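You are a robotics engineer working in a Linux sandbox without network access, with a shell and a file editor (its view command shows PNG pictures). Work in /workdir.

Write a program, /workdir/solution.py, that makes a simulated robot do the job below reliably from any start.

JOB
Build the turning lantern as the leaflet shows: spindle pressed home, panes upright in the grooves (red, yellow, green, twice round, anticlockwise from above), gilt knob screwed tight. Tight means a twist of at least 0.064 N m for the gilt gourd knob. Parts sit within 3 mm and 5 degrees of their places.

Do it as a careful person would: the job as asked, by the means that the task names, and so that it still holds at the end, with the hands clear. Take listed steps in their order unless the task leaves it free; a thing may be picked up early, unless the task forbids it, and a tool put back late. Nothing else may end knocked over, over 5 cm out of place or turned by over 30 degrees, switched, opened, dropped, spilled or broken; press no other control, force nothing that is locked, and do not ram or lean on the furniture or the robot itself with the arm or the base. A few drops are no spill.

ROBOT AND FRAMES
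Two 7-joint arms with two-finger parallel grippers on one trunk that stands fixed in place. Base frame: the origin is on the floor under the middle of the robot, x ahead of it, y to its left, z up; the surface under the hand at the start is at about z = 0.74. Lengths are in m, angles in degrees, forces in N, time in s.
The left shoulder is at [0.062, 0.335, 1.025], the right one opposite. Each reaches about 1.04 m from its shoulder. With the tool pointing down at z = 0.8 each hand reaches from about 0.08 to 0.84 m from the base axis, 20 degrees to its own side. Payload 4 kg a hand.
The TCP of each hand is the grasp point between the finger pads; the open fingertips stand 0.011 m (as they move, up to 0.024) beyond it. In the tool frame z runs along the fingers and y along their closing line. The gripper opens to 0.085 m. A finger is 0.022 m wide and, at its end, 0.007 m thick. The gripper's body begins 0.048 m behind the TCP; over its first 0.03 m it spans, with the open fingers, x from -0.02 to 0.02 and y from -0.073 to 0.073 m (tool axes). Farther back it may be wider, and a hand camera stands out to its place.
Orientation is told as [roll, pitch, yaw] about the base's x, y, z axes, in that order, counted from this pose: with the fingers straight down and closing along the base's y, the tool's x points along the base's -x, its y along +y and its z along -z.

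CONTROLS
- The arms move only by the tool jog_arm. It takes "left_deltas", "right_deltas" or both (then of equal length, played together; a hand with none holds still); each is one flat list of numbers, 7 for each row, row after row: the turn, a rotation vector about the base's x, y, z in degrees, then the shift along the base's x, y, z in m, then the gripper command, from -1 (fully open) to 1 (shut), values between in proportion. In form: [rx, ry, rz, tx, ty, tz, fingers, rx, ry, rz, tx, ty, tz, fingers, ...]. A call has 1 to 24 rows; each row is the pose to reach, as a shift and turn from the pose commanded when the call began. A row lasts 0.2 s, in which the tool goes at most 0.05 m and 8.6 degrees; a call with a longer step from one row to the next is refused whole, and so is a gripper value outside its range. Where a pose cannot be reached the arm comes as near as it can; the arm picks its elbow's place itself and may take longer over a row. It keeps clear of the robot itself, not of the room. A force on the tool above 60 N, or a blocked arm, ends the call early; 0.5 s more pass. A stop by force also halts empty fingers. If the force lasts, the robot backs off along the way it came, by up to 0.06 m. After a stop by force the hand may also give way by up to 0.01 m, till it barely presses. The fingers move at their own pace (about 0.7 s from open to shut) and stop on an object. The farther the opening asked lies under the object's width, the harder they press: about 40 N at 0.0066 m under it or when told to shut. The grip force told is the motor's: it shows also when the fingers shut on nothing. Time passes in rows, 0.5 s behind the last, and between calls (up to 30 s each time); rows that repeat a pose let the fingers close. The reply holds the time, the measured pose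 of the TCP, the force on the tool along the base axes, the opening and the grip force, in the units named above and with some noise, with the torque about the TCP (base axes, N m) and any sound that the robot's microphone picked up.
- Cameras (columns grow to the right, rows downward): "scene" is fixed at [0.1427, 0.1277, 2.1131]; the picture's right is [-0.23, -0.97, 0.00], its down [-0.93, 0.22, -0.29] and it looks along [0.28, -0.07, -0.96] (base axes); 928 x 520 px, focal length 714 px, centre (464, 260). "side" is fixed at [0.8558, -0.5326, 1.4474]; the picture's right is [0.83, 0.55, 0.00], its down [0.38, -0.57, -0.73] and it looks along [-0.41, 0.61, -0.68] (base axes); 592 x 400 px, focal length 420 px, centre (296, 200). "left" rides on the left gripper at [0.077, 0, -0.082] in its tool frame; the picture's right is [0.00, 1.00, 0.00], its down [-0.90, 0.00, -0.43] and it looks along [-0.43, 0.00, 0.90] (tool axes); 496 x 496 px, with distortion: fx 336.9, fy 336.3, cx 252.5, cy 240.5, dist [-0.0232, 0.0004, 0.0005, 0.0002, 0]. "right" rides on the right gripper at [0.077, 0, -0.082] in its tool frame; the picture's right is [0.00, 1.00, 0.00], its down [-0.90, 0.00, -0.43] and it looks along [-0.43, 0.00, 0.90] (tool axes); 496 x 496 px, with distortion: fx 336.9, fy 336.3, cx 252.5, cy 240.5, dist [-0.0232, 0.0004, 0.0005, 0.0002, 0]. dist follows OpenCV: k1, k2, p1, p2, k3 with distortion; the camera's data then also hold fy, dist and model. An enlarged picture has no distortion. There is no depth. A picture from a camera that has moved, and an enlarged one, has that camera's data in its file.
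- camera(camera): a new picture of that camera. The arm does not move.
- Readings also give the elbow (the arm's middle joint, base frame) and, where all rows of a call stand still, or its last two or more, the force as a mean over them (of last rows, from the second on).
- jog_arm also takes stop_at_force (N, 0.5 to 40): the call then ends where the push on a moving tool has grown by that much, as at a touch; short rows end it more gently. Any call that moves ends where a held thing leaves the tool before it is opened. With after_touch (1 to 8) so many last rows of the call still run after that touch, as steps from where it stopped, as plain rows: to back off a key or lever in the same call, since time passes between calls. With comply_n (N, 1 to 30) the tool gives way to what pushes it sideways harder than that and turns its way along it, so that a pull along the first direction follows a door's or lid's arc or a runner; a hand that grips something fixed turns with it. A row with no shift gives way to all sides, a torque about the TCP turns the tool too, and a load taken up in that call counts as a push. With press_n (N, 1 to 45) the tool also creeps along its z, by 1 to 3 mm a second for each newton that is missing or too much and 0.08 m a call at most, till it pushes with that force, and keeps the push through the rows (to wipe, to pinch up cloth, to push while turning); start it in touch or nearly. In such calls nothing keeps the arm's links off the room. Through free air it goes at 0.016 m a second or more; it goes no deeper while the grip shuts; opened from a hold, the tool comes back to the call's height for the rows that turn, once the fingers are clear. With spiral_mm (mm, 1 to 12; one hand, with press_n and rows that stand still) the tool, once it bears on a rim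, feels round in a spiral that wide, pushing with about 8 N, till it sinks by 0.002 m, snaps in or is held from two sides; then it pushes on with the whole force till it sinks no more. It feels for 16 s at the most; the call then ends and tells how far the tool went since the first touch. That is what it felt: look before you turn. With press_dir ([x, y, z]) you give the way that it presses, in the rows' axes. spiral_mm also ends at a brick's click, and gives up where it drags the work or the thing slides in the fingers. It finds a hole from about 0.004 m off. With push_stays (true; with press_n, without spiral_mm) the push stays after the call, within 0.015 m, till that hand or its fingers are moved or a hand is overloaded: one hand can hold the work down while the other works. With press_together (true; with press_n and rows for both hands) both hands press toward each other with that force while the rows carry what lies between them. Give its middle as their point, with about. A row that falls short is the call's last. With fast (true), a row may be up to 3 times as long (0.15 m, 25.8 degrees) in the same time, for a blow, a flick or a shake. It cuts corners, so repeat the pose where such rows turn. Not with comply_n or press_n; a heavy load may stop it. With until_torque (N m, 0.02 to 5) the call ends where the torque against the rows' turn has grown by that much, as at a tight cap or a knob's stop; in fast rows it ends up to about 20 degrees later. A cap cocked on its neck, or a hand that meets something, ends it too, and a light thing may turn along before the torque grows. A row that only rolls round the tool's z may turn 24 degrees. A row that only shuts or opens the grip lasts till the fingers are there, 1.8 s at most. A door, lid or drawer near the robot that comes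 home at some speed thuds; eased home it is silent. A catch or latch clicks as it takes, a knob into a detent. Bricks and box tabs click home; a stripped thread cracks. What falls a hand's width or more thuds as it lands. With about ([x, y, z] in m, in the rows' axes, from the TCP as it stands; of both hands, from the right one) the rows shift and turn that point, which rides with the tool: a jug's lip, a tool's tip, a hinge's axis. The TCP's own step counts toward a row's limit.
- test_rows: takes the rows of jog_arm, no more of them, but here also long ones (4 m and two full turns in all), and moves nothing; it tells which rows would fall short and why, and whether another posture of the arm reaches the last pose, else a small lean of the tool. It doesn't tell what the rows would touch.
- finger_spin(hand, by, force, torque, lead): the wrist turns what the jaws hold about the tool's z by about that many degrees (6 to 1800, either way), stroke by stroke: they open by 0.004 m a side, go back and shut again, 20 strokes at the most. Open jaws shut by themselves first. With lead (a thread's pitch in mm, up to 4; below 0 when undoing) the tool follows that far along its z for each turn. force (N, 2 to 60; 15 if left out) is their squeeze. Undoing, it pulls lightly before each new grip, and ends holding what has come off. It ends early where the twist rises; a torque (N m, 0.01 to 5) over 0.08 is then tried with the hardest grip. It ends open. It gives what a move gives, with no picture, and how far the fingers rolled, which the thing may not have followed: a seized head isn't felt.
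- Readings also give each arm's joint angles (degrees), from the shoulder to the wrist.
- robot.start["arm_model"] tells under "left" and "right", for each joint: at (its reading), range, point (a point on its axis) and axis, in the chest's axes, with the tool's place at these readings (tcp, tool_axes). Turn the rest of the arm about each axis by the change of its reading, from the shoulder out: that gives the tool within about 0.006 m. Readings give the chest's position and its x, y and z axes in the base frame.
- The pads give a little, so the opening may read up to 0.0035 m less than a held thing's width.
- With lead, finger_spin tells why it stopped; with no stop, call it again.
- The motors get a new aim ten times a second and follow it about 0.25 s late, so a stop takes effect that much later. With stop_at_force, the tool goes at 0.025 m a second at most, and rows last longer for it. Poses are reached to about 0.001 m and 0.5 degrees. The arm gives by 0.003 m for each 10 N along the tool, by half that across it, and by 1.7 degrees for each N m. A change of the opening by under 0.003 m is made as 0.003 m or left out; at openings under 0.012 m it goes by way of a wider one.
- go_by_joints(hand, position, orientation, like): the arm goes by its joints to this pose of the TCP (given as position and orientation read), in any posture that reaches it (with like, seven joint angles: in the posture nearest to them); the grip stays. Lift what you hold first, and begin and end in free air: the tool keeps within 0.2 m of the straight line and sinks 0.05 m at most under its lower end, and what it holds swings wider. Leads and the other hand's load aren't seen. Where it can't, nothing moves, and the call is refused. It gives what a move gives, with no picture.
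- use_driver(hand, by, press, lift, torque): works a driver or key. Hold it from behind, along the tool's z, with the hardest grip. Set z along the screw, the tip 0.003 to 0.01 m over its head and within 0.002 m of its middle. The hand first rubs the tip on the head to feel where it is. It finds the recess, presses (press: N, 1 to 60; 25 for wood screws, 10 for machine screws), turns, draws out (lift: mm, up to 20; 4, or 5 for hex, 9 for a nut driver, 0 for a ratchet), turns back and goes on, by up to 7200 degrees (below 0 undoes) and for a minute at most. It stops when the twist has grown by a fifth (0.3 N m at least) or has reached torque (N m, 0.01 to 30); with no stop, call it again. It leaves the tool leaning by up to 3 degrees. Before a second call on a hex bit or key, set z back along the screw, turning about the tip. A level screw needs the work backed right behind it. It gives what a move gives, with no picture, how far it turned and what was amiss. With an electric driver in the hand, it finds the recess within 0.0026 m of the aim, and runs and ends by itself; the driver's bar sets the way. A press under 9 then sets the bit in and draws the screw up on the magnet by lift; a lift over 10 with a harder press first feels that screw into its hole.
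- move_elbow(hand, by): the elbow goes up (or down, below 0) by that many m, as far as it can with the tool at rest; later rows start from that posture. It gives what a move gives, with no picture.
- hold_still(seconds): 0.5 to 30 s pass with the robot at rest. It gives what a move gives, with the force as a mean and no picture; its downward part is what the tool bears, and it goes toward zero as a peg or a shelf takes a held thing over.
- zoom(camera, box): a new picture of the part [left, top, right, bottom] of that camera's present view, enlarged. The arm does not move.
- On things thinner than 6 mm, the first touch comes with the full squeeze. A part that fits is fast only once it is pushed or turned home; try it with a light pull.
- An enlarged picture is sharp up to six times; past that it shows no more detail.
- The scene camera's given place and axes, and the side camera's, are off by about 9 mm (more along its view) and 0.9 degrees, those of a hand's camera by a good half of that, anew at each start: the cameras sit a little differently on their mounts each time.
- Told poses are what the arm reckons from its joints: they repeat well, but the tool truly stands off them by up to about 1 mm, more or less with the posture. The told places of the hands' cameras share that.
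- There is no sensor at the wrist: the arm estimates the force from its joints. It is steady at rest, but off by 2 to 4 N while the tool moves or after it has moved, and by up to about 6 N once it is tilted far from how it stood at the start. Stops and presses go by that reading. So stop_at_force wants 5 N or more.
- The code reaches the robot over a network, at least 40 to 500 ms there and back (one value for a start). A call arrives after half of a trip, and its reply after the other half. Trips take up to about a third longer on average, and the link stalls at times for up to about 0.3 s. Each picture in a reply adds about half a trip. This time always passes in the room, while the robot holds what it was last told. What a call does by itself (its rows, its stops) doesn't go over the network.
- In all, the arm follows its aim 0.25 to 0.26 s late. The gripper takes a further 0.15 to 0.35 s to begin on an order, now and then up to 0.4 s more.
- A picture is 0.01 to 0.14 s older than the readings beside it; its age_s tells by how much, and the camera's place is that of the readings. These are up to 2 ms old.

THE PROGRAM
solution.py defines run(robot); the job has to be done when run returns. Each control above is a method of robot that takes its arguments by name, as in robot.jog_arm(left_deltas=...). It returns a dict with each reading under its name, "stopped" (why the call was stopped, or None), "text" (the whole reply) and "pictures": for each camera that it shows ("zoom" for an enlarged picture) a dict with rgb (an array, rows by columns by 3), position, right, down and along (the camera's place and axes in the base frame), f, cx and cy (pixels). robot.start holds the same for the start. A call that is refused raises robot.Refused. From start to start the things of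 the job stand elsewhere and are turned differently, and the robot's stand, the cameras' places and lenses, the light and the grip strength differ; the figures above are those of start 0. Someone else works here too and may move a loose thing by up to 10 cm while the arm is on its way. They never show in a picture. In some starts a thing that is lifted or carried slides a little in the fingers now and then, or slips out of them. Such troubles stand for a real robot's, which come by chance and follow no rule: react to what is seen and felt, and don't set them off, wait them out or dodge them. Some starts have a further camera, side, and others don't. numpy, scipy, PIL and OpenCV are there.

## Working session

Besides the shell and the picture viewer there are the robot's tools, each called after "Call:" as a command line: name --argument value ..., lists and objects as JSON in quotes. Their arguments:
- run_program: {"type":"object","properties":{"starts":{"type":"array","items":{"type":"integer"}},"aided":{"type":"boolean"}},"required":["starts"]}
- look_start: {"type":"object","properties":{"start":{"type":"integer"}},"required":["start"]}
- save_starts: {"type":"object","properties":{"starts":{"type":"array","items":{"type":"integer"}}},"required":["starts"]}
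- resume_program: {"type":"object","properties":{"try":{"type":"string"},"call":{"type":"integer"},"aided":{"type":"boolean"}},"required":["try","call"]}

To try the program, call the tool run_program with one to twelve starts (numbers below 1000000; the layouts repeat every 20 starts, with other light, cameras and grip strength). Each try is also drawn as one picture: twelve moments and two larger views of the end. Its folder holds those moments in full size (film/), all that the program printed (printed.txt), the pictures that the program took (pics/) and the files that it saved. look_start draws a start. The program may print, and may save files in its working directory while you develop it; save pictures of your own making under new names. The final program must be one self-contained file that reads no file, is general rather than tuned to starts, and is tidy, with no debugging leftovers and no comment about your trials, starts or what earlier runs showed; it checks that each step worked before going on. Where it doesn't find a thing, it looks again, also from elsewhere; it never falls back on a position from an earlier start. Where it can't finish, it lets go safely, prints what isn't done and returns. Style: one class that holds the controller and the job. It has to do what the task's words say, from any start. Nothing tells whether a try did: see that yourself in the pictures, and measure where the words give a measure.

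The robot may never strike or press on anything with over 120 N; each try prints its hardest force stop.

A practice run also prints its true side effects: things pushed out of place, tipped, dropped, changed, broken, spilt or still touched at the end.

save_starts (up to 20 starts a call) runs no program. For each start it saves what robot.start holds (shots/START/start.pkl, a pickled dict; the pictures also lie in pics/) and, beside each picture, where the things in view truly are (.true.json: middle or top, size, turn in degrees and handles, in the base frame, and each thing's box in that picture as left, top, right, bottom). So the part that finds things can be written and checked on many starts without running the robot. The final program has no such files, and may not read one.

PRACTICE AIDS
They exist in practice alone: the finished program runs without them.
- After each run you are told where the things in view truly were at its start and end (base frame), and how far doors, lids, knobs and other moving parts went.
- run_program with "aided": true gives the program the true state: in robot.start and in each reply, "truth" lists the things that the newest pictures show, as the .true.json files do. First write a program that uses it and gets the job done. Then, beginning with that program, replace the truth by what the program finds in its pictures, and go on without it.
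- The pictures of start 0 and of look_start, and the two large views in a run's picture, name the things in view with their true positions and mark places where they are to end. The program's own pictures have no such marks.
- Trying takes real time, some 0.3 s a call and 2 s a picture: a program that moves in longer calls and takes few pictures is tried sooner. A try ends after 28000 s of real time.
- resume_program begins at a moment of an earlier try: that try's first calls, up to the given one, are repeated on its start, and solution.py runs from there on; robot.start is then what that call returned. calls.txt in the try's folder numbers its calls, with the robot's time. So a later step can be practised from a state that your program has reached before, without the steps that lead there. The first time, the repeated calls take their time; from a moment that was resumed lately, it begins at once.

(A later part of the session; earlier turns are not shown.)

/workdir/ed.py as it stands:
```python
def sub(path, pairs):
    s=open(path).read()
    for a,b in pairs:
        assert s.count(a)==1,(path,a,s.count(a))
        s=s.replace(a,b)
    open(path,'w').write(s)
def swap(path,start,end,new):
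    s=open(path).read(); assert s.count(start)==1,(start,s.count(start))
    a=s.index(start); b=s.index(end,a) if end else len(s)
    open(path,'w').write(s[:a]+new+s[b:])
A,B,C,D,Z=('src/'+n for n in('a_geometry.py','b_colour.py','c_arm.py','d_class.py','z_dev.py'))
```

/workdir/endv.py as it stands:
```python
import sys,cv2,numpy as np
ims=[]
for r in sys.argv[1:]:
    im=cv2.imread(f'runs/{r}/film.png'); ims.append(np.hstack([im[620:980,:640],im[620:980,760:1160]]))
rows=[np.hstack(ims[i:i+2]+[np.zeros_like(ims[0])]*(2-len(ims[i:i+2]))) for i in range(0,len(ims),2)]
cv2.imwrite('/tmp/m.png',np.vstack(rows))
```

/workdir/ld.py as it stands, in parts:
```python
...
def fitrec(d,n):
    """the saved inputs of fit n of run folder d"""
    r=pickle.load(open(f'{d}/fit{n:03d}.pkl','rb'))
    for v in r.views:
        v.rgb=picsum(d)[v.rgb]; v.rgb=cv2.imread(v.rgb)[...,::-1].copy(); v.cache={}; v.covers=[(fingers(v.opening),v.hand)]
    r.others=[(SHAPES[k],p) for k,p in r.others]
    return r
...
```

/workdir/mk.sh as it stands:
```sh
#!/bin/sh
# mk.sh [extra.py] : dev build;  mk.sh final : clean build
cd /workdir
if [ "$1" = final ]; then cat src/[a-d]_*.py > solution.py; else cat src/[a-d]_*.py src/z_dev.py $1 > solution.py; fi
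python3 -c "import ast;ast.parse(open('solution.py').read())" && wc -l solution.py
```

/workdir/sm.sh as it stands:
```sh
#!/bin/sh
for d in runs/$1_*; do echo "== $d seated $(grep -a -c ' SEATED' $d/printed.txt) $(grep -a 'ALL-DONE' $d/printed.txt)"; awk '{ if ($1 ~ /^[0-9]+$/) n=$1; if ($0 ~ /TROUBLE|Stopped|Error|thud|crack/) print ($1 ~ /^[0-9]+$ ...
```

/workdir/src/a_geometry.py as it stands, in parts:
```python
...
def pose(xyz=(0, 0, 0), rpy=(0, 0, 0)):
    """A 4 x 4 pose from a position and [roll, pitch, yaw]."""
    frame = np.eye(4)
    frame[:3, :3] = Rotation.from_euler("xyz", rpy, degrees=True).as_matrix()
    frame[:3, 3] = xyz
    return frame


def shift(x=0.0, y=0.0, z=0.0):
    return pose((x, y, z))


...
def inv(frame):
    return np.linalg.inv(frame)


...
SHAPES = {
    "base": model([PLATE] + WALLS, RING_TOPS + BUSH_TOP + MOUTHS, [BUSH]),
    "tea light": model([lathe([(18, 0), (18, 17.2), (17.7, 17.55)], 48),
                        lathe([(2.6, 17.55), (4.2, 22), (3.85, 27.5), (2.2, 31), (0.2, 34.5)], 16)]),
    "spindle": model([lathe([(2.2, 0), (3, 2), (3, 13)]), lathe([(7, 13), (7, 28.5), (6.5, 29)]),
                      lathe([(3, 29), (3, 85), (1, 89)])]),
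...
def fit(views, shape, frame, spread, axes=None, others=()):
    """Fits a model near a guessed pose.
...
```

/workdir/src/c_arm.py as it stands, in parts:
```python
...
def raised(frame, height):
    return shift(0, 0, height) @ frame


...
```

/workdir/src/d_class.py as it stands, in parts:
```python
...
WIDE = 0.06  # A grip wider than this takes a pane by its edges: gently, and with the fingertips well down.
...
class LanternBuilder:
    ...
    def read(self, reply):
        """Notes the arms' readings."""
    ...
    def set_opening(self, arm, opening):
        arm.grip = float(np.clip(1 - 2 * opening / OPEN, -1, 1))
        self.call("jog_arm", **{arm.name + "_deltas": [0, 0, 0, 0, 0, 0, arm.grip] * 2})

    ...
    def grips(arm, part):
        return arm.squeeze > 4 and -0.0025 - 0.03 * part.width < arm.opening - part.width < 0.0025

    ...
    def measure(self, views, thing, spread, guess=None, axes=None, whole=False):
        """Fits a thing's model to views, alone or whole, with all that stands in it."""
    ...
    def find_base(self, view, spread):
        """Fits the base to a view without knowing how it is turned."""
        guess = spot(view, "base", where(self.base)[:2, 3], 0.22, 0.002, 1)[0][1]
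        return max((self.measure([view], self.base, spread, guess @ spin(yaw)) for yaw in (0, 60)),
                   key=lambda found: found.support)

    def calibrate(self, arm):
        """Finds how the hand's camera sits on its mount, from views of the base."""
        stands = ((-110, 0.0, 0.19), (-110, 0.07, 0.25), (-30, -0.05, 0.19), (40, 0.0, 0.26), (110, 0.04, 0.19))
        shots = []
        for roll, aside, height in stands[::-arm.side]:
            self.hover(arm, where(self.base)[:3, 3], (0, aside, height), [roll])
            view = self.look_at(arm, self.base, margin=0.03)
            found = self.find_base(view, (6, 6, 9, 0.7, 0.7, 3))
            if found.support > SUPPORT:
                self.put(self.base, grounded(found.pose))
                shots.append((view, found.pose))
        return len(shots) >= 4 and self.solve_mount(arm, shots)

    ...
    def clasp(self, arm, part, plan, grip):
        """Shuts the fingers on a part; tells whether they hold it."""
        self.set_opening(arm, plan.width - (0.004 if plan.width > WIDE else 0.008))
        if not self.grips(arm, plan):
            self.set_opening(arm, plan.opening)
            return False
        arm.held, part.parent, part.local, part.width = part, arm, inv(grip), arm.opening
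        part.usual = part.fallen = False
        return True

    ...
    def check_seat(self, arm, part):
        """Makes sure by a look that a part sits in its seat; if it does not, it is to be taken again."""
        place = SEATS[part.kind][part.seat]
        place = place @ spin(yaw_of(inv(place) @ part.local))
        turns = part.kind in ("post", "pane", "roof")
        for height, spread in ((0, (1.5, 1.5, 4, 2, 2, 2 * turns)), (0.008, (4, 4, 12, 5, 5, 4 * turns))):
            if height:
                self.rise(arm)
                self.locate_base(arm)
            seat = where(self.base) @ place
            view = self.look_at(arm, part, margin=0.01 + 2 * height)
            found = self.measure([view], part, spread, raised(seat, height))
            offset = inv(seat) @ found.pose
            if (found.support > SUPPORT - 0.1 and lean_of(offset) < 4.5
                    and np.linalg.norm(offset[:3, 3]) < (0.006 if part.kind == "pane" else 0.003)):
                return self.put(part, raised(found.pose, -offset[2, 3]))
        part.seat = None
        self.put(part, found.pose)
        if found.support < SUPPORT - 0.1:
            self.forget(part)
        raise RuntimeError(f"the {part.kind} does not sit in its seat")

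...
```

```bash
cd /workdir; head -60 runs/038_start64/printed.txt | cut -c1-170
```

```text
   1   11.7   go_ l 0  [460.1 399.8 1100.3|0.0 0.0 -90.0] w85.3 g0 F [-0.2, -2.1, -2.6] j3 0 j7 -79 
   2   24.1   go_ r 0  [460.2 -399.8 1099.3|0.3 0.0 90.2] w85.3 g0 F [0.5, 0.6, -0.6] j3 1 j7 -79 
   5   24.1 SURVEY leaflet [670.0 85.0 740.0|0.0 0.0 0.0]; base [487.0 61.0 740.0|0.0 0.0 36.0]; roof [322.0 397.0 740.0|0.0 0.0 56.0]; post rack [560.0 345.0 740.0|0.0 0
   6   37.9   jog l 11  [525.6 51.8 929.3|-0.1 0.1 -102.7] w85.3 g0 F [-1.5, 3.2, 1.1] j3 -7 j7 -111 
   7   37.9   fit#1 base [503.2 56.5 749.9|-0.1 -0.0 34.0] step [1.4, 5.6, 9.9, -0.1, -0.0, 2.0] sup 0.28 t0.4
   7   37.9   fit#2 base [504.7 56.7 752.1|0.2 0.0 94.2] step [5.7, 0.1, 12.1, 0.2, 0.0, 2.2] sup 0.39 t0.3
   8   42.6   jog l 12  [487.6 61.6 1000.8|0.0 0.1 -172.6] w85.3 g0 F [0.5, 1.2, -0.9] j3 -24 j7 -49 
   9   42.6   fit#3 base [509.1 48.1 753.6|0.1 0.2 33.8] step [0.6, 0.9, 13.6, 0.1, 0.2, 1.8] sup 0.32 t0.4
   9   42.6   fit#4 base [510.2 48.8 753.9|0.1 0.1 93.7] step [1.8, -1.2, 13.9, 0.1, 0.1, 1.7] sup 0.45 t0.3
  10   47.2   jog l 12  [554.0 71.6 929.5|0.2 -0.4 117.0] w85.3 g0 F [-2.2, 0.7, 0.5] j3 -38 j7 16 
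  11   47.2   fit#5 base [504.8 40.7 748.6|-0.2 -0.1 34.0] step [1.4, -6.1, 8.6, -0.2, -0.1, -2.0] sup 0.32 t0.4
  11   47.2   fit#6 base [506.1 43.4 750.2|-0.1 0.0 94.2] step [-2.0, -5.8, 10.2, -0.1, 0.0, -1.8] sup 0.41 t0.3
  12   51.9   jog l 13  [464.7 99.8 989.9|-0.4 0.1 36.9] w85.3 g0 F [-1.9, 1.7, 0.4] j3 -65 j7 83 
  13   51.9   fit#7 base [496.6 46.7 755.6|0.4 -0.1 33.8] step [-3.4, 1.3, 15.6, 0.4, -0.1, 1.8] sup 0.53 t0.4
  13   51.9   fit#8 base [496.6 46.7 755.9|0.1 -0.4 93.8] step [-0.6, 3.6, 15.9, 0.1, -0.4, 1.8] sup 0.73 t0.2
  14   54.9   jog l 4  [495.8 46.8 930.1|0.3 0.1 36.4] w85.3 g0 F [-1.6, 2.4, 0.2] j3 -58 j7 80 
  15   54.9   fit#9 base [497.5 44.7 750.3|-0.0 -0.0 34.1] step [-4.9, -1.4, 10.3, -0.0, -0.0, -1.9] sup 0.30 t0.4
  15   54.9   fit#10 base [497.5 44.9 751.4|-0.2 0.1 94.2] step [-3.5, 3.5, 11.4, -0.2, 0.1, -1.8] sup 0.37 t0.3
  16   61.5   jog l 22  [525.7 39.1 930.6|0.2 0.2 -162.3] w85.3 g0 F [-1.3, 1.1, 0.6] j3 -18 j7 -58 
  17   64.3   jog l 10  [535.5 37.9 929.7|-0.3 -0.4 -103.5] w85.3 g0 F [-0.9, 1.3, -0.4] j3 -4 j7 -109 
  18   64.3   fit#11 base [503.5 57.3 750.0|-0.1 0.0 34.2] step [1.8, 4.3, 10.0, -0.1, 0.0, -1.8] sup 0.28 t0.4
  18   64.3   fit#12 base [506.1 57.3 751.3|-0.2 0.0 94.2] step [4.4, -2.0, 11.3, -0.2, 0.0, -1.8] sup 0.38 t0.2
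  19   68.8   jog l 12  [496.8 47.2 1000.3|0.2 0.1 -173.7] w85.3 g0 F [-0.5, -1.5, -0.4] j3 -23 j7 -48 
  20   68.8   fit#13 base [511.1 48.8 755.3|-0.0 -0.1 34.0] step [3.3, 0.5, 15.3, -0.0, -0.1, 2.0] sup 0.36 t0.4
  20   68.8   fit#14 base [511.0 49.1 754.5|-0.0 -0.0 94.0] step [2.3, -2.5, 14.5, -0.0, -0.0, 2.0] sup 0.46 t0.2
  21   73.4   jog l 12  [555.0 71.3 929.3|-0.1 -0.2 117.6] w85.3 g0 F [-1.5, -0.7, -0.7] j3 -37 j7 16 
  22   73.4   fit#15 base [506.3 43.4 749.2|-0.2 -0.1 34.3] step [4.9, -5.7, 9.2, -0.2, -0.1, -1.7] sup 0.31 t0.4
  22   73.4   fit#16 base [505.9 43.1 750.0|0.0 0.1 94.5] step [-2.6, -6.6, 10.0, 0.0, 0.1, -1.5] sup 0.40 t0.3
  23   78.3   jog l 13  [463.9 99.8 990.3|-0.3 0.4 36.6] w85.3 g0 F [-0.6, 1.9, 0.7] j3 -63 j7 85 
  24   78.3   fit#17 base [496.9 46.1 754.0|0.1 0.2 33.9] step [-4.8, 1.7, 14.0, 0.1, 0.2, 1.9] sup 0.35 t0.4
  24   78.3   fit#18 base [496.9 46.6 756.2|0.1 -0.3 93.8] step [-0.4, 5.0, 16.2, 0.1, -0.3, 1.8] sup 0.73 t0.2
  25   81.3   jog l 4  [497.3 46.6 928.9|0.5 -0.1 36.6] w85.3 g0 F [-2.2, -0.3, 0.0] j3 -56 j7 81 
  26   81.3   fit#19 base [495.6 47.0 745.2|0.2 0.3 33.8] step [-5.2, 1.8, 5.2, 0.2, 0.3, -2.2] sup 0.26 t0.4
  26   81.3   fit#20 base [498.4 44.9 752.2|-0.0 0.2 93.4] step [-3.4, 2.8, 12.2, 0.0, 0.2, -2.6] sup 0.36 t0.3
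  26   81.3 TROUBLE the left camera could not be calibrated @ prepare
  27   83.9   jog l 2  [497.2 46.0 975.0|0.3 -0.1 36.6] w85.3 g0 F [-2.9, 0.6, -1.9] j3 -57 j7 83 
  28   93.0   go_ l 0  [460.3 400.3 1100.0|-0.2 0.0 -90.0] w85.3 g0 F [-0.2, -0.4, -0.8] j3 0 j7 -79 
  29   94.0   go_ r 0  [460.2 -399.7 1099.4|0.3 0.0 90.2] w85.3 g0 F [1.0, 1.0, 0.3] j3 1 j7 -79 
  32   94.0 SURVEY leaflet [670.0 85.0 740.0|0.0 0.0 0.0]; base [487.0 61.0 740.0|0.0 0.0 36.0]; roof [322.0 397.0 740.0|0.0 0.0 56.0]; post rack [560.0 345.0 740.0|0.0 0
  33  100.4   jog l 11  [525.8 51.9 930.1|0.2 -0.1 -102.6] w85.3 g0 F [-1.8, 0.1, -0.4] j3 -7 j7 -111 
  34  100.4   fit#21 base [503.6 57.6 749.5|-0.0 0.1 34.2] step [1.2, 4.7, 9.5, -0.0, 0.1, 2.2] sup 0.30 t0.4
  34  100.4   fit#22 base [505.0 57.3 753.8|0.0 0.0 94.1] step [4.3, -0.1, 13.8, 0.0, 0.0, 2.1] sup 0.41 t0.3
  35  104.9   jog l 12  [505.2 57.6 1000.3|0.2 0.2 -172.3] w85.3 g0 F [-1.5, 1.0, -1.0] j3 -23 j7 -49 
  36  104.9   fit#23 base [510.4 49.1 754.5|0.0 0.1 34.1] step [3.8, -0.6, 14.5, 0.0, 0.1, -1.9] sup 0.33 t0.4
  36  104.9   fit#24 base [511.0 48.9 754.3|-0.2 0.0 94.4] step [1.1, -4.2, 14.3, -0.2, 0.0, -1.6] sup 0.48 t0.3
  37  109.5   jog l 12  [555.4 71.2 929.9|-0.2 -0.3 117.6] w85.3 g0 F [-1.0, 0.3, 1.0] j3 -38 j7 15 
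  38  109.5   fit#25 base [506.0 43.5 748.8|-0.1 -0.0 34.1] step [4.8, -5.2, 8.8, -0.1, -0.0, -1.9] sup 0.30 t0.4
  38  109.5   fit#26 base [506.1 43.6 749.3|-0.2 0.1 94.2] step [-2.0, -6.9, 9.3, -0.2, 0.1, -1.8] sup 0.42 t0.3
  39  114.4   jog l 13  [464.3 100.7 990.0|0.1 0.2 36.6] w85.3 g0 F [-0.5, 0.9, 0.6] j3 -65 j7 83 
  40  114.4   fit#27 base [496.7 46.7 755.8|0.3 -0.1 33.8] step [-3.3, 1.0, 15.8, 0.3, -0.1, 1.8] sup 0.53 t0.4
  40  114.4   fit#28 base [496.8 46.7 756.1|0.1 -0.4 93.8] step [-0.8, 3.3, 16.1, 0.1, -0.4, 1.8] sup 0.72 t0.3
  41  117.4   jog l 4  [496.3 45.9 929.5|0.0 0.0 36.6] w85.3 g0 F [-2.1, 1.7, 1.1] j3 -58 j7 79 
  42  117.4   fit#29 base [497.3 44.2 749.3|0.1 0.1 34.1] step [-5.4, -1.6, 9.3, 0.1, 0.1, -1.9] sup 0.31 t0.4
  42  117.4   fit#30 base [497.4 44.2 750.1|-0.0 0.0 94.1] step [-4.1, 3.8, 10.1, -0.0, 0.0, -1.9] sup 0.38 t0.3
  42  117.4 MOUNT left False [0.0 0.0 -0.0|0.0 0.0 0.0] [496.8 46.7 740.0|0.0 0.0 93.8]
  43  124.1   jog l 22  [525.3 39.2 930.4|0.1 0.0 -162.3] w85.3 g0 F [-1.2, 1.2, 0.7] j3 -18 j7 -58 
  44  126.8   jog l 10  [536.0 38.0 929.5|-0.3 -0.1 -103.5] w85.3 g0 F [-1.7, 2.6, -0.2] j3 -5 j7 -110 
  45  126.8   fit#31 base [503.7 57.4 749.9|-0.0 -0.0 34.2] step [1.6, 4.6, 9.9, -0.0, -0.0, 2.2] sup 0.28 t0.4
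  45  126.8   fit#32 base [507.0 57.4 751.4|0.3 -0.1 94.0] step [4.7, -2.4, 11.4, 0.3, -0.1, 2.0] sup 0.40 t0.3
  46  131.4   jog l 12  [507.2 57.8 1000.3|0.2 -0.1 -171.9] w85.3 g0 F [-2.3, 0.4, -0.9] j3 -22 j7 -48 
```

```bash
cd /workdir; ./mk.sh; cat > t_cal.py <<'E'
import sys
exec(open('ld.py').read())
for d in sys.argv[1:]:
    out={}
    for n in range(1,21):
        r=fitrec(d,n)
        if r.kind!='base' or r.spread[2]!=9: continue
        for sp in [(6,6,9,.7,.7,3),(8,8,16,1,1,3),(10,10,22,1,1,3),(12,12,24,1.2,1.2,4)]:
            f=fit(r.views,SHAPES['base'],r.guess,sp,None,r.others)
            out.setdefault(sp,[]).append((f.support,f.step[2]*1e3))
    print(d)
    for sp,v in out.items():
        v=np.array(v).reshape(-1,2,2); k=v[:,:,0].argmax(1); b=v[np.arange(len(v)),k]
        print('  ',str(sp).ljust(28),b[:,0].round(2),'other',v[:,:,0].min(1).round(2)[:5],'z',b[:5,1].round(0))
E
python3 t_cal.py runs/038_start64 runs/038_start68 runs/038_start71 runs/035_start51 runs/035_start57 runs/035_start62
```

```text
2157 solution.py
runs/038_start64
   (6, 6, 9, 0.7, 0.7, 3)       [0.39 0.45 0.41 0.73 0.37 0.38 0.46 0.4  0.73 0.36] other [0.28 0.32 0.32 0.53 0.3 ] z [12. 14. 10. 16. 11.]
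   (8, 8, 16, 1, 1, 3)          [0.75 0.75 0.75 0.74 0.73 0.74 0.74 0.74 0.73 0.72] other [0.57 0.56 0.54 0.54 0.53] z [18. 18. 19. 16. 18.]
   (10, 10, 22, 1, 1, 3)        [0.75 0.74 0.74 0.74 0.74 0.73 0.74 0.74 0.73 0.72] other [0.56 0.57 0.55 0.54 0.53] z [18. 18. 19. 16. 18.]
   (12, 12, 24, 1.2, 1.2, 4)    [0.75 0.74 0.73 0.74 0.74 0.74 0.74 0.73 0.74 0.73] other [0.57 0.57 0.54 0.54 0.54] z [18. 18. 19. 16. 18.]
runs/038_start68
   (6, 6, 9, 0.7, 0.7, 3)       [0.79 0.8  0.79 0.8  0.79 0.76 0.75 0.75 0.77 0.77] other [0.6  0.61 0.58 0.57 0.57] z [5. 5. 5. 5. 5.]
   (8, 8, 16, 1, 1, 3)          [0.79 0.81 0.79 0.8  0.79 0.76 0.75 0.76 0.78 0.78] other [0.6  0.61 0.57 0.58 0.57] z [5. 5. 5. 5. 5.]
   (10, 10, 22, 1, 1, 3)        [0.79 0.81 0.78 0.79 0.79 0.76 0.76 0.76 0.78 0.77] other [0.59 0.61 0.57 0.58 0.57] z [5. 5. 5. 5. 5.]
   (12, 12, 24, 1.2, 1.2, 4)    [0.79 0.8  0.79 0.8  0.79 0.76 0.76 0.76 0.77 0.77] other [0.6  0.62 0.58 0.58 0.57] z [5. 5. 5. 5. 5.]
runs/038_start71
   (6, 6, 9, 0.7, 0.7, 3)       [0.84 0.79 0.8  0.79 0.81 0.77 0.78 0.78 0.81 0.79] other [0.61 0.6  0.58 0.57 0.58] z [-5. -5. -5. -6. -6.]
   (8, 8, 16, 1, 1, 3)          [0.84 0.79 0.8  0.79 0.81 0.77 0.78 0.78 0.81 0.79] other [0.61 0.6  0.59 0.57 0.58] z [-5. -5. -5. -6. -6.]
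   (10, 10, 22, 1, 1, 3)        [0.84 0.79 0.79 0.79 0.81 0.77 0.78 0.78 0.81 0.79] other [0.61 0.61 0.58 0.57 0.58] z [-5. -5. -5. -6. -6.]
   (12, 12, 24, 1.2, 1.2, 4)    [0.84 0.79 0.79 0.79 0.8  0.77 0.78 0.78 0.8  0.79] other [0.61 0.6  0.59 0.57 0.58] z [-5. -5. -5. -6. -6.]
runs/035_start51
   (6, 6, 9, 0.7, 0.7, 3)       [0.82 0.8  0.8  0.8  0.8  0.78 0.77 0.79 0.8  0.79] other [0.59 0.6  0.57 0.58 0.59] z [-2. -2. -1. -3. -2.]
   (8, 8, 16, 1, 1, 3)          [0.82 0.8  0.8  0.8  0.81 0.78 0.77 0.79 0.81 0.79] other [0.59 0.61 0.59 0.57 0.59] z [-2. -2. -2. -3. -2.]
   (10, 10, 22, 1, 1, 3)        [0.82 0.8  0.8  0.8  0.8  0.78 0.77 0.79 0.81 0.78] other [0.59 0.61 0.58 0.58 0.6 ] z [-2. -2. -1. -3. -2.]
   (12, 12, 24, 1.2, 1.2, 4)    [0.82 0.8  0.8  0.8  0.8  0.78 0.77 0.79 0.8  0.78] other [0.59 0.6  0.58 0.58 0.59] z [-2. -2. -2. -3. -2.]
runs/035_start57
   (6, 6, 9, 0.7, 0.7, 3)       [0.84 0.81 0.81 0.81 0.8  0.78 0.79 0.82 0.82 0.8 ] other [0.61 0.6  0.6  0.58 0.59] z [-4. -5. -5. -4. -5.]
   (8, 8, 16, 1, 1, 3)          [0.83 0.81 0.81 0.81 0.8  0.79 0.8  0.82 0.83 0.8 ] other [0.62 0.6  0.6  0.59 0.58] z [-4. -5. -5. -4. -5.]
   (10, 10, 22, 1, 1, 3)        [0.85 0.81 0.81 0.81 0.8  0.78 0.79 0.82 0.83 0.81] other [0.62 0.6  0.6  0.58 0.58] z [-4. -5. -5. -4. -5.]
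   (12, 12, 24, 1.2, 1.2, 4)    [0.84 0.81 0.81 0.81 0.81 0.78 0.8  0.82 0.83 0.81] other [0.63 0.6  0.59 0.58 0.59] z [-4. -5. -5. -4. -5.]
runs/035_start62
   (6, 6, 9, 0.7, 0.7, 3)       [0.81 0.8  0.78 0.79 0.77 0.8  0.8  0.81 0.84 0.8 ] other [0.58 0.6  0.57 0.58 0.57] z [-4. -5. -5. -5. -4.]
   (8, 8, 16, 1, 1, 3)          [0.81 0.79 0.78 0.8  0.77 0.8  0.81 0.82 0.85 0.8 ] other [0.59 0.6  0.57 0.59 0.57] z [-4. -5. -5. -5. -4.]
   (10, 10, 22, 1, 1, 3)        [0.81 0.8  0.78 0.79 0.77 0.79 0.81 0.82 0.85 0.8 ] other [0.58 0.6  0.58 0.59 0.56] z [-4. -5. -5. -5. -4.]
   (12, 12, 24, 1.2, 1.2, 4)    [0.81 0.8  0.79 0.8  0.77 0.81 0.81 0.83 0.85 0.81] other [0.58 0.6  0.57 0.59 0.57] z [-4. -5. -5. -4. -4.]
```

```bash
cd /workdir; python3 - <<'E'
from ed import *
sub(D,[
("found = self.find_base(view, (6, 6, 9, 0.7, 0.7, 3))","found = self.find_base(view, (12, 12, 26, 1.2, 1.2, 4))"),
('''        """Shuts the fingers on a part; tells whether they hold it."""
        self.set_opening(arm, plan.width - (0.004 if plan.width > WIDE else 0.008))
''','''        """Shuts the fingers on a part, gently on a tea light's thin cup; tells whether they hold it."""
        gentle = part.kind == "tea light" or plan.width > WIDE
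        self.set_opening(arm, plan.width - (0.004 if gentle else 0.008))
'''),
("return arm.squeeze > 4 and","return arm.squeeze > 2 and"),
('''            found = self.measure([view], part, spread, raised(seat, height))
            offset = inv(seat) @ found.pose
''','''            found = self.measure([view], part, spread, raised(seat, height))
            # A part that seems to lie under its seat is merely nearer to the camera than it looks.
            ray = found.pose[:3, 3] - view.frame[:3, 3]
            found.pose = shift(*ray * max(seat[2, 3] - found.pose[2, 3], 0) / ray[2]) @ found.pose
            offset = inv(seat) @ found.pose
'''),
])
E
./mk.sh
```

```text
2161 solution.py
```

Call:
run_program --starts '[64,68,71,72]'

```text
start 64: the program ran to its end; ended at 1134 s after 443 calls; force stops 0; side effects: none; picture: runs/041_start64/film.png
truly, at the start (base frame, m): lantern base middle [0.504, 0.05, 0.758], turned 124.0 degrees; battery tea light middle [0.273, -0.008, 0.757], turned -91.0 degrees; battery tea light middle [0.33, 0.108, 0.757], turned -104.0 degrees; battery tea light middle [0.328, 0.023, 0.757], turned 101.0 degrees; paper carp wheel middle [0.375, -0.148, 0.768], turned -90.0 degrees; grooved lantern post middle [0.562, 0.401, 0.818], turned -104.0 degrees; grooved lantern post middle [0.549, 0.347, 0.818], turned -104.0 degrees; grooved lantern post middle [0.536, 0.294, 0.818], turned -104.0 degrees; grooved lantern post middle [0.621, 0.386, 0.818], turned -104.0 degrees; grooved lantern post middle [0.607, 0.333, 0.818], turned -104.0 degrees; grooved lantern post middle [0.594, 0.279, 0.818], turned -104.0 degrees; red lantern pane middle [0.473, -0.192, 0.798], turned -76.0 degrees; yellow lantern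 pane middle [0.496, -0.285, 0.798], turned -76.0 degrees; green lantern pane middle [0.526, -0.179, 0.798], turned -76.0 degrees; red lantern pane middle [0.55, -0.272, 0.798], turned -76.0 degrees; yellow lantern pane middle [0.58, -0.166, 0.798], turned -76.0 degrees
truly, at the end (base frame, m): lantern base middle [0.504, 0.051, 0.758], turned 124.0 degrees; battery tea light middle [0.532, 0.038, 0.771], turned -86.0 degrees; battery tea light middle [0.501, 0.081, 0.772], turned -56.0 degrees; battery tea light middle [0.479, 0.034, 0.772], turned 61.0 degrees; paper carp wheel middle [0.504, 0.05, 0.829], turned -102.0 degrees; grooved lantern post middle [0.545, -0.01, 0.828], turned -56.0 degrees; grooved lantern post middle [0.431, 0.045, 0.828], turned -176.0 degrees; grooved lantern post middle [0.472, -0.015, 0.828], turned -116.0 degrees; grooved lantern post middle [0.536, 0.116, 0.828], turned 64.0 degrees; grooved lantern post middle [0.463, 0.111, 0.828], turned 124.0 degrees; grooved lantern post middle [0.577, 0.056, 0.828], turned 4.0 degrees; red lantern pane middle [0.563, 0.022, 0.83], turned 64.0 degrees; yellow lantern pane middle [0.45, 0.014, 0.83], turned -56.0 degrees; green lantern pane middle [0.509, -0.014, 0.83], turned -176.0 degrees; red lantern pane middle [0.445, 0.079, 0.83], turned 63.0 degrees; yellow lantern pane middle [0.558, 0.086, 0.83], turned -57.0 degrees

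start 68: the program ran to its end; ended at 1117 s after 435 calls; force stops 0; side effects: none; picture: runs/041_start68/film.png
truly, at the start (base frame, m): lantern base middle [0.516, -0.05, 0.758], turned 164.0 degrees; battery tea light middle [0.275, 0.097, 0.757], turned -48.0 degrees; battery tea light middle [0.492, 0.161, 0.757], turned 7.0 degrees; battery tea light middle [0.371, 0.157, 0.757], turned -54.0 degrees; paper carp wheel middle [0.288, -0.16, 0.768], turned 103.0 degrees; grooved lantern post middle [0.518, 0.376, 0.818], turned -96.0 degrees; grooved lantern post middle [0.513, 0.321, 0.818], turned -96.0 degrees; grooved lantern post middle [0.508, 0.267, 0.818], turned -96.0 degrees; grooved lantern post middle [0.578, 0.37, 0.818], turned -96.0 degrees; grooved lantern post middle [0.573, 0.316, 0.818], turned -96.0 degrees; grooved lantern post middle [0.567, 0.261, 0.818], turned -96.0 degrees; red lantern pane middle [0.386, -0.226, 0.798], turned -96.0 degrees; yellow lantern pane middle [0.375, -0.322, 0.798], turned -96.0 degrees; green lantern pane middle [0.44, -0.232, 0.798], turned -96.0 degrees; red lantern pane middle [0.43, -0.328, 0.798], turned -96.0 degrees; yellow lantern pane middle [0.495, -0.238, 0.798], turned -96.0 degrees
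truly, at the end (base frame, m): lantern base middle [0.517, -0.049, 0.758], turned 163.0 degrees; battery tea light middle [0.508, -0.077, 0.772], turned -5.0 degrees; battery tea light middle [0.497, -0.027, 0.772], turned -70.0 degrees; battery tea light middle [0.547, -0.042, 0.772], turned -131.0 degrees; paper carp wheel middle [0.517, -0.049, 0.829], turned 86.0 degrees; grooved lantern post middle [0.5, 0.022, 0.828], turned 103.0 degrees; grooved lantern post middle [0.447, -0.028, 0.828], turned 163.0 degrees; grooved lantern post middle [0.463, -0.099, 0.828], turned -137.0 degrees; grooved lantern post middle [0.57, 0.001, 0.828], turned 43.0 degrees; grooved lantern post middle [0.586, -0.07, 0.828], turned -17.0 degrees; grooved lantern post middle [0.533, -0.12, 0.829], turned -77.0 degrees; red lantern pane middle [0.536, 0.013, 0.83], turned -17.0 degrees; yellow lantern pane middle [0.472, -0.001, 0.83], turned 43.0 degrees; green lantern pane middle [0.58, -0.034, 0.83], turned -77.0 degrees; red lantern pane middle [0.498, -0.111, 0.83], turned -17.0 degrees; yellow lantern pane middle [0.561, -0.096, 0.83], turned 43.0 degrees

start 71: the program ran to its end; ended at 961 s after 409 calls; force stops 0; side effects: none; picture: runs/041_start71/film.png
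truly, at the start (base frame, m): lantern base middle [0.585, 0.092, 0.758], turned 90.0 degrees; battery tea light middle [0.382, 0.142, 0.757], turned 106.0 degrees; battery tea light middle [0.371, 0.206, 0.757], turned 173.0 degrees; battery tea light middle [0.442, 0.017, 0.757], turned 18.0 degrees; paper carp wheel middle [0.379, -0.1, 0.768], turned -88.0 degrees; grooved lantern post middle [0.548, 0.452, 0.818], turned -95.0 degrees; grooved lantern post middle [0.543, 0.397, 0.818], turned -95.0 degrees; grooved lantern post middle [0.539, 0.342, 0.818], turned -95.0 degrees; grooved lantern post middle [0.608, 0.447, 0.818], turned -95.0 degrees; grooved lantern post middle [0.603, 0.392, 0.818], turned -95.0 degrees; grooved lantern post middle [0.599, 0.337, 0.818], turned -95.0 degrees; red lantern pane middle [0.475, -0.135, 0.798], turned -93.0 degrees; yellow lantern pane middle [0.47, -0.231, 0.798], turned -93.0 degrees; green lantern pane middle [0.53, -0.138, 0.798], turned -93.0 degrees; red lantern pane middle [0.525, -0.234, 0.798], turned -93.0 degrees; yellow lantern pane middle [0.585, -0.141, 0.798], turned -93.0 degrees
truly, at the end (base frame, m): lantern base middle [0.495, 0.056, 0.758], turned 88.0 degrees; battery tea light middle [0.509, 0.03, 0.772], turned 43.0 degrees; battery tea light middle [0.511, 0.082, 0.772], turned 164.0 degrees; battery tea light middle [0.466, 0.057, 0.772], turned -32.0 degrees; paper carp wheel middle [0.495, 0.055, 0.829], turned -74.0 degrees; grooved lantern post middle [0.433, 0.094, 0.828], turned 148.0 degrees; grooved lantern post middle [0.431, 0.021, 0.829], turned -152.0 degrees; grooved lantern post middle [0.493, -0.017, 0.829], turned -92.0 degrees; grooved lantern post middle [0.497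, 0.129, 0.828], turned 88.0 degrees; grooved lantern post middle [0.559, 0.09, 0.828], turned 28.0 degrees; grooved lantern post middle [0.557, 0.017, 0.828], turned -32.0 degrees; red lantern pane middle [0.464, 0.113, 0.83], turned 28.0 degrees; yellow lantern pane middle [0.43, 0.058, 0.83], turned -92.0 degrees; green lantern pane middle [0.461, 0.0, 0.83], turned -32.0 degrees; red lantern pane middle [0.526, -0.002, 0.83], turned 28.0 degrees; yellow lantern pane middle [0.56, 0.053, 0.83], turned -92.0 degrees

start 72: the program ran to its end; ended at 969 s after 406 calls; force stops 0; side effects: none; picture: runs/041_start72/film.png
truly, at the start (base frame, m): lantern base middle [0.496, -0.063, 0.758], turned 90.0 degrees; battery tea light middle [0.238, -0.291, 0.757], turned -74.0 degrees; battery tea light middle [0.251, -0.095, 0.757], turned 1.0 degrees; battery tea light middle [0.266, -0.407, 0.757], turned 86.0 degrees; paper carp wheel middle [0.374, -0.246, 0.768], turned 134.0 degrees; grooved lantern post middle [0.551, 0.25, 0.818], turned -90.0 degrees; grooved lantern post middle [0.551, 0.195, 0.818], turned -90.0 degrees; grooved lantern post middle [0.551, 0.14, 0.818], turned -90.0 degrees; grooved lantern post middle [0.611, 0.25, 0.818], turned -90.0 degrees; grooved lantern post middle [0.611, 0.195, 0.818], turned -90.0 degrees; grooved lantern post middle [0.611, 0.14, 0.818], turned -90.0 degrees; red lantern pane middle [0.48, -0.311, 0.798], turned -94.0 degrees; yellow lantern pane middle [0.473, -0.406, 0.798], turned -94.0 degrees; green lantern pane middle [0.535, -0.315, 0.798], turned -94.0 degrees; red lantern pane middle [0.528, -0.411, 0.798], turned -94.0 degrees; yellow lantern pane middle [0.59, -0.319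, 0.798], turned -94.0 degrees
truly, at the end (base frame, m): lantern base middle [0.497, -0.062, 0.758], turned 88.0 degrees; battery tea light middle [0.511, -0.089, 0.772], turned -121.0 degrees; battery tea light middle [0.467, -0.061, 0.772], turned -16.0 degrees; battery tea light middle [0.513, -0.036, 0.772], turned -112.0 degrees; paper carp wheel middle [0.496, -0.063, 0.829], turned 162.0 degrees; grooved lantern post middle [0.435, -0.023, 0.828], turned 148.0 degrees; grooved lantern post middle [0.494, -0.135, 0.828], turned -92.0 degrees; grooved lantern post middle [0.432, -0.096, 0.828], turned -153.0 degrees; grooved lantern post middle [0.561, -0.028, 0.828], turned 28.0 degrees; grooved lantern post middle [0.5, 0.01, 0.828], turned 88.0 degrees; grooved lantern post middle [0.558, -0.101, 0.828], turned -32.0 degrees; red lantern pane middle [0.467, -0.005, 0.83], turned 27.0 degrees; yellow lantern pane middle [0.432, -0.06, 0.83], turned -93.0 degrees; green lantern pane middle [0.532, -0.008, 0.83], turned -33.0 degrees; red lantern pane middle [0.527, -0.12, 0.83], turned 27.0 degrees; yellow lantern pane middle [0.562, -0.065, 0.83], turned -93.0 degrees
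```

```bash
cd /workdir; ./sm.sh 041; for d in runs/041_*; do echo -n "$d: "; awk '/INSTALL tea/{f=1} /INSTALL spindle/{f=0} f' $d/printed.txt | grep -a -o 'w[0-9.]* g[0-9]*' | awk '{g=substr($2,2)+0; if(g>1) printf "%s %s, ", $1,$2}' | cut -c1-260; echo; grep -a MOUNT $d/printed.txt | cut -c1-120; done; python3 endv.py 041
```

```text
== runs/041_start64 seated 18  442 1130.2 ALL-DONE
 365  794.2 TROUBLE the knob slipped out of the fingers @ lose < follow < go < travel < set_at < put_down < put_aside < fetch < install < install
== runs/041_start68 seated 18  434 1112.7 ALL-DONE
 282  601.3 TROUBLE the pane slipped out of the fingers @ lose < follow < go < travel < bring_over < insert < install < install
== runs/041_start71 seated 18  407  953.7 ALL-DONE
== runs/041_start72 seated 18  405  966.5 ALL-DONE
runs/041_start64: w34.9 g7, w34.9 g7, w34.9 g7, w34.9 g8, w34.9 g7, w34.9 g7, w34.4 g8, w34.4 g7, w34.4 g10, w34.4 g9, w34.4 g10, w34.4 g10, w34.9 g7, w34.9 g7, w34.9 g8, w34.9 g7, w34.9 g7, w34.9 g7, 

  15   55.4 MOUNT left True [2.9 -1.1 19.8|0.0 -0.8 -0.5] [503.5 49.4 740.0|0.0 0.0 94.1]
  27   86.3 MOUNT right True [-0.6 3.3 -7.2|0.1 0.4 -0.0] [504.5 50.1 740.0|0.0 0.0 94.4]
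runs/041_start68: w34.4 g11, w34.4 g12, w34.4 g11, w34.4 g11, w34.4 g11, w34.4 g12, w34.9 g13, w34.9 g13, w34.9 g12, w34.9 g12, w34.9 g12, w34.9 g12, w34.9 g11, w34.9 g12, w34.9 g12, w34.9 g12, w34.9 g12, w34.9 g12, 

  15   47.8 MOUNT left True [-4.3 -0.7 4.5|0.4 0.2 0.0] [516.3 -50.4 740.0|0.0 0.0 14.6]
  27   78.1 MOUNT right True [-4.1 6.6 5.8|-0.2 0.9 -0.2] [515.0 -50.5 740.0|0.0 0.0 14.5]
runs/041_start71: w34.7 g11, w34.7 g11, w34.7 g11, w34.7 g11, w34.7 g11, w34.7 g11, w34.3 g9, w34.3 g9, w34.3 g9, w34.3 g9, w34.3 g9, w34.3 g8, w34.7 g10, w34.7 g9, w34.7 g9, w34.7 g9, w34.7 g9, w34.7 g10, 

  15   52.3 MOUNT left True [0.0 -2.1 -6.6|-0.2 -0.2 0.5] [585.0 93.0 740.0|0.0 0.0 60.1]
  27   80.1 MOUNT right True [9.3 1.6 7.0|-0.1 0.1 0.3] [584.5 91.8 740.0|0.0 0.0 60.3]
runs/041_start72: w34.3 g14, w34.3 g14, w34.3 g14, w34.3 g14, w34.3 g11, w34.3 g14, w34.3 g14, w34.3 g14, w34.3 g14, w34.3 g14, w34.8 g11, w34.8 g11, w34.8 g11, w34.8 g11, w34.8 g11, w34.8 g11, w34.8 g12, w34.8 g14, w34.8 g13, w34.8 g14, w34.8 g13, w34.8 g13, 

  15   45.1 MOUNT left True [-2.0 1.7 16.2|-0.4 0.1 0.2] [496.1 -63.2 740.0|0.0 0.0 60.2]
  27   73.4 MOUNT right True [-0.8 -0.6 8.6|-0.5 -0.3 0.0] [496.2 -63.6 740.0|0.0 0.0 60.2][ WARN:0@0.010] global loadsave.cpp:275 findDecoder imread_('runs/041/film.png'): can't open/read file: check file path/integrity
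Traceback (most recent call last):
  File "/workdir/endv.py", line 4, in <module>
    im=cv2.imread(f'runs/{r}/film.png'); ims.append(np.hstack([im[620:980,:640],im[620:980,760:1160]]))
                                                               ~~^^^^^^^^^^^^^^
TypeError: 'NoneType' object is not subscriptable
```

```bash
cd /workdir; cat endv.py; python3 endv.py 041_start64 041_start68 041_start71 041_start72; awk 'length>120' src/[a-d]*.py | wc -l
```

```text
import sys,cv2,numpy as np
ims=[]
for r in sys.argv[1:]:
    im=cv2.imread(f'runs/{r}/film.png'); ims.append(np.hstack([im[620:980,:640],im[620:980,760:1160]]))
rows=[np.hstack(ims[i:i+2]+[np.zeros_like(ims[0])]*(2-len(ims[i:i+2]))) for i in range(0,len(ims),2)]
cv2.imwrite('/tmp/m.png',np.vstack(rows))
0
```

View /tmp/m.png

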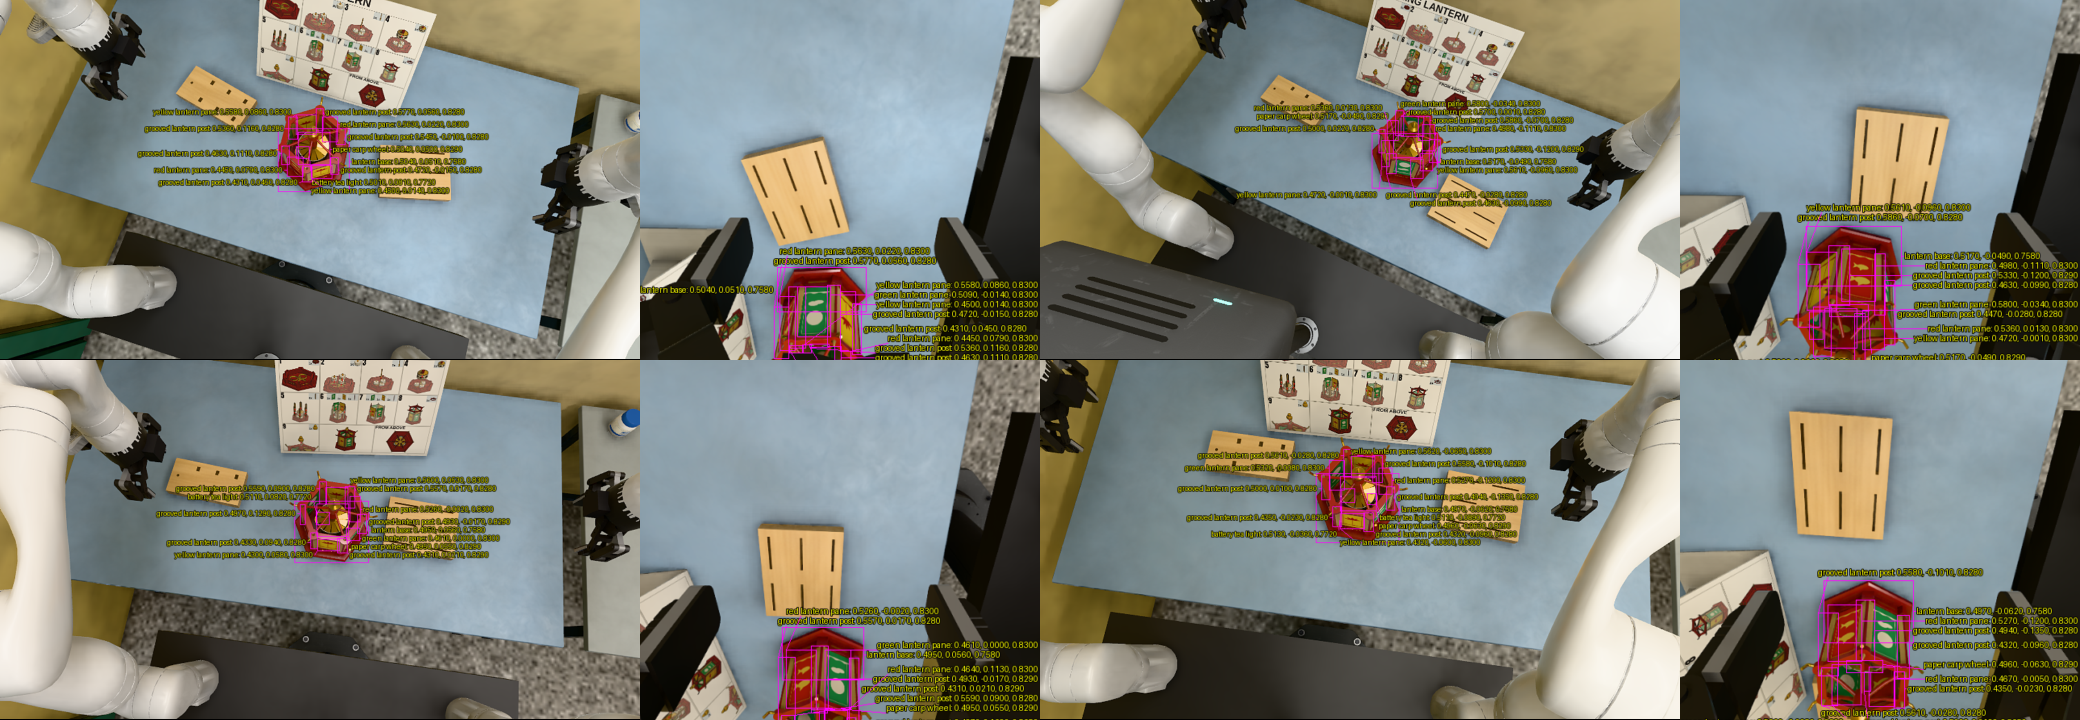

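```bash
cd /workdir; ls runs/037_start64 | head; head -c 600 runs/037_start64/calls.txt; echo; grep -a -l 'w18.0 g[1-9]' runs/*/printed.txt; grep -a -E -H -m2 'w(17\.[0-9]|18\.[0-6]) g[1-9][0-9]' runs/*/printed.txt | cut -c1-170 | head -20
```

```text
calls.txt
film
film.png
pics
printed.txt
solution.py
1 11.7 s go_by_joints
2 24.1 s go_by_joints
3 24.4 s camera
4 24.9 s zoom
5 25.3 s zoom
6 38.7 s jog_arm
7 39.0 s zoom
8 43.4 s jog_arm
9 43.7 s zoom
10 48.2 s jog_arm
11 48.4 s zoom
12 53.1 s jog_arm
13 53.4 s zoom
14 56.2 s jog_arm
15 56.4 s zoom
16 62.8 s jog_arm
17 65.6 s jog_arm
18 65.9 s zoom
19 70.3 s jog_arm
20 70.6 s zoom
21 74.9 s jog_arm
22 75.2 s zoom
23 79.8 s jog_arm
24 80.1 s zoom
25 83.0 s jog_arm
26 83.2 s zoom
27 85.6 s jog_arm
28 94.7 s go_by_joints
29 95.7 s go_by_joints
30 95.9 s camera
31 96.4 s zoom
32 96.8 s zoom
33 102.2 s jog_arm
34 102.4 s zoom
35 106.8 s jog_arm
36 
```

```bash
cd /workdir; grep -a -H -E 'w ?(17\.[0-9]|18\.[0-6])' runs/*/printed.txt | grep -a -v ' g0 ' | cut -c1-190 | head -20; echo; head -30 runs/025_start40/printed.txt | cut -c1-150 | tail -5
```

```text
runs/010_start0/printed.txt:  94  209.1   jog l 2  [482.3 7.3 809.9|0.1 0.1 -122.9] w18.0 F [0.7, -0.3, -0.6] j3 -22 j7 -110 
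runs/010_start0/printed.txt:  95  210.8   jog l 5  [483.0 7.1 829.1|-0.1 -0.6 -123.4] w18.0 F [0.4, -0.3, -1.7] j3 -23 j7 -108 
runs/011_start0/printed.txt:   2  208.9   jog l 2  [482.4 7.3 809.8|0.1 0.1 -122.9] w18.0 F [1.3, -0.8, -1.1] j3 -22 j7 -110 
runs/011_start0/printed.txt:   3  210.0   jog l 2  [482.4 7.3 809.9|0.1 0.1 -122.9] w18.0 F [1.2, -0.7, -1.1] j3 -22 j7 -110 
runs/011_start0/printed.txt:   4  211.1   jog l 2  [483.9 6.0 796.8|0.1 -0.1 -123.3] w18.4 F [-1.0, 2.5, 15.7] j3 -21 j7 -110 
runs/011_start0/printed.txt:   5  212.8   jog l 5  [482.7 7.0 832.3|0.1 -0.4 -123.3] w18.0 F [1.3, 0.5, -1.6] j3 -22 j7 -108 
runs/011_start0/printed.txt:   6  213.9   jog l 2  [482.5 7.0 832.0|0.1 -0.4 -123.3] w18.0 F [1.3, 0.7, -1.6] j3 -22 j7 -108 
runs/012_start0/printed.txt:  94  208.5   jog l 2  [483.1 8.4 809.8|0.0 0.0 -123.0] w18.0 F [-0.1, -1.2, 0.2] j3 -22 j7 -110 
runs/012_start0/printed.txt:  95  209.6   jog l 2  [483.4 7.3 828.7|0.1 0.0 -123.0] w18.0 F [0.4, -0.3, -0.9] j3 -22 j7 -109 
runs/015_start0/printed.txt: 362  930.3   fin l 0 {'by': 1800, 'force': 15, 'torque': 0.1, 'lead': 1.0} [483.1 8.0 970.4|-0.3 -0.1 126.7] w17.6 F [1.4, 0.5, -0.6] j3 -11 j7 10 STOP hut on no
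runs/016_start0/printed.txt: 335  925.2   fin l 0 {'by': 360, 'force': 10, 'torque': 0.08, 'lead': 1.2} [483.9 6.0 971.3|-0.7 -1.2 125.9] w17.6 F [2.0, -0.6, -0.2] j3 -12 j7 10 STOP hut on n
runs/019_start21/printed.txt: 101  228.4   jog l 2  [549.3 -23.3 810.1|-0.2 -0.1 -143.5] w18.1 F [-1.3, 0.2, -0.6] j3 1 j7 -71 
runs/019_start21/printed.txt: 102  229.5   jog l 2  [550.5 -22.4 825.7|0.0 -0.5 -143.4] w18.1 F [0.7, 0.5, -1.7] j3 1 j7 -70 
runs/019_start22/printed.txt: 117  259.2   jog l 2  [551.6 -16.2 810.1|0.2 -0.3 -86.0] w18.2 F [-1.0, 0.1, 0.7] j3 -1 j7 -129 
runs/019_start22/printed.txt: 118  260.2   jog l 2  [551.6 -16.0 826.7|0.1 0.2 -86.0] w18.2 F [-0.8, 0.3, -0.4] j3 0 j7 -129 
runs/019_start23/printed.txt: 108  253.1   jog l 2  [551.7 -23.4 809.5|0.2 -0.2 -138.0] w18.1 F [0.3, -0.6, -0.5] j3 -3 j7 -79 
runs/019_start23/printed.txt: 109  254.1   jog l 2  [552.8 -24.1 824.9|0.3 -0.2 -138.0] w18.1 F [0.0, 0.5, 0.9] j3 -3 j7 -79 
runs/019_start24/printed.txt:  94  226.8   jog l 2  [502.9 49.2 809.7|0.0 0.1 -145.8] w18.0 F [-0.3, -0.1, -0.2] j3 -21 j7 -82 
runs/019_start24/printed.txt:  95  228.0   jog l 2  [503.1 49.2 830.0|0.4 -0.1 -145.8] w18.0 F [-0.5, -1.4, 0.2] j3 -22 j7 -81 
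runs/019_start25/printed.txt: 119  267.8   jog l 2  [546.3 -24.4 810.0|0.1 0.1 -126.4] w18.0 F [0.2, 0.0, 0.1] j3 0 j7 -89 

  21   73.0   fit#13 base [486.1 14.8 736.4|0.0 -0.2 57.4] step [2.2, 1.1, -3.6, 0.0, -0.2, 1.4] sup 0.57 n500 t0.4
  21   73.0   fit#14 base [486.1 14.9 736.6|-0.1 -0.1 117.4] step [2.0, -1.3, -3.4, -0.1, -0.1, 1.4] sup 0.77 n500 t0.2
  22   78.0   jog r 13  [477.7 64.7 929.4|-0.2 -0.1 -170.2] w85.2 F [0.4, 2.8, 1.2] j3 -28 j7 -46 
  23   78.0   fit#15 base [475.8 12.9 736.8|0.2 -0.1 57.4] step [-2.9, 0.8, -3.2, 0.2, -0.1, 1.4] sup 0.59 n500 t0.4
  23   78.0   fit#16 base [475.8 12.9 736.8|0.1 -0.2 117.4] step [-0.7, 3.0, -3.2, 0.1, -0.2, 1.4] sup 0.77 n500 t0.2
```

```bash
cd /workdir; ./mk.sh final; python3 -m pyflakes solution.py 2>&1 | head; grep -n -i -E 'open\(|pickle|truth|imwrite|print\(' solution.py; md5sum solution.py
```

```text
2050 solution.py
python3.13: No module named pyflakes
2034:            print(f"Stopped, as {trouble}. Not done: {', '.join(left + ['screwing the knob tight'])}.")
b73a879f724a1db815ee083232592537  solution.py
```

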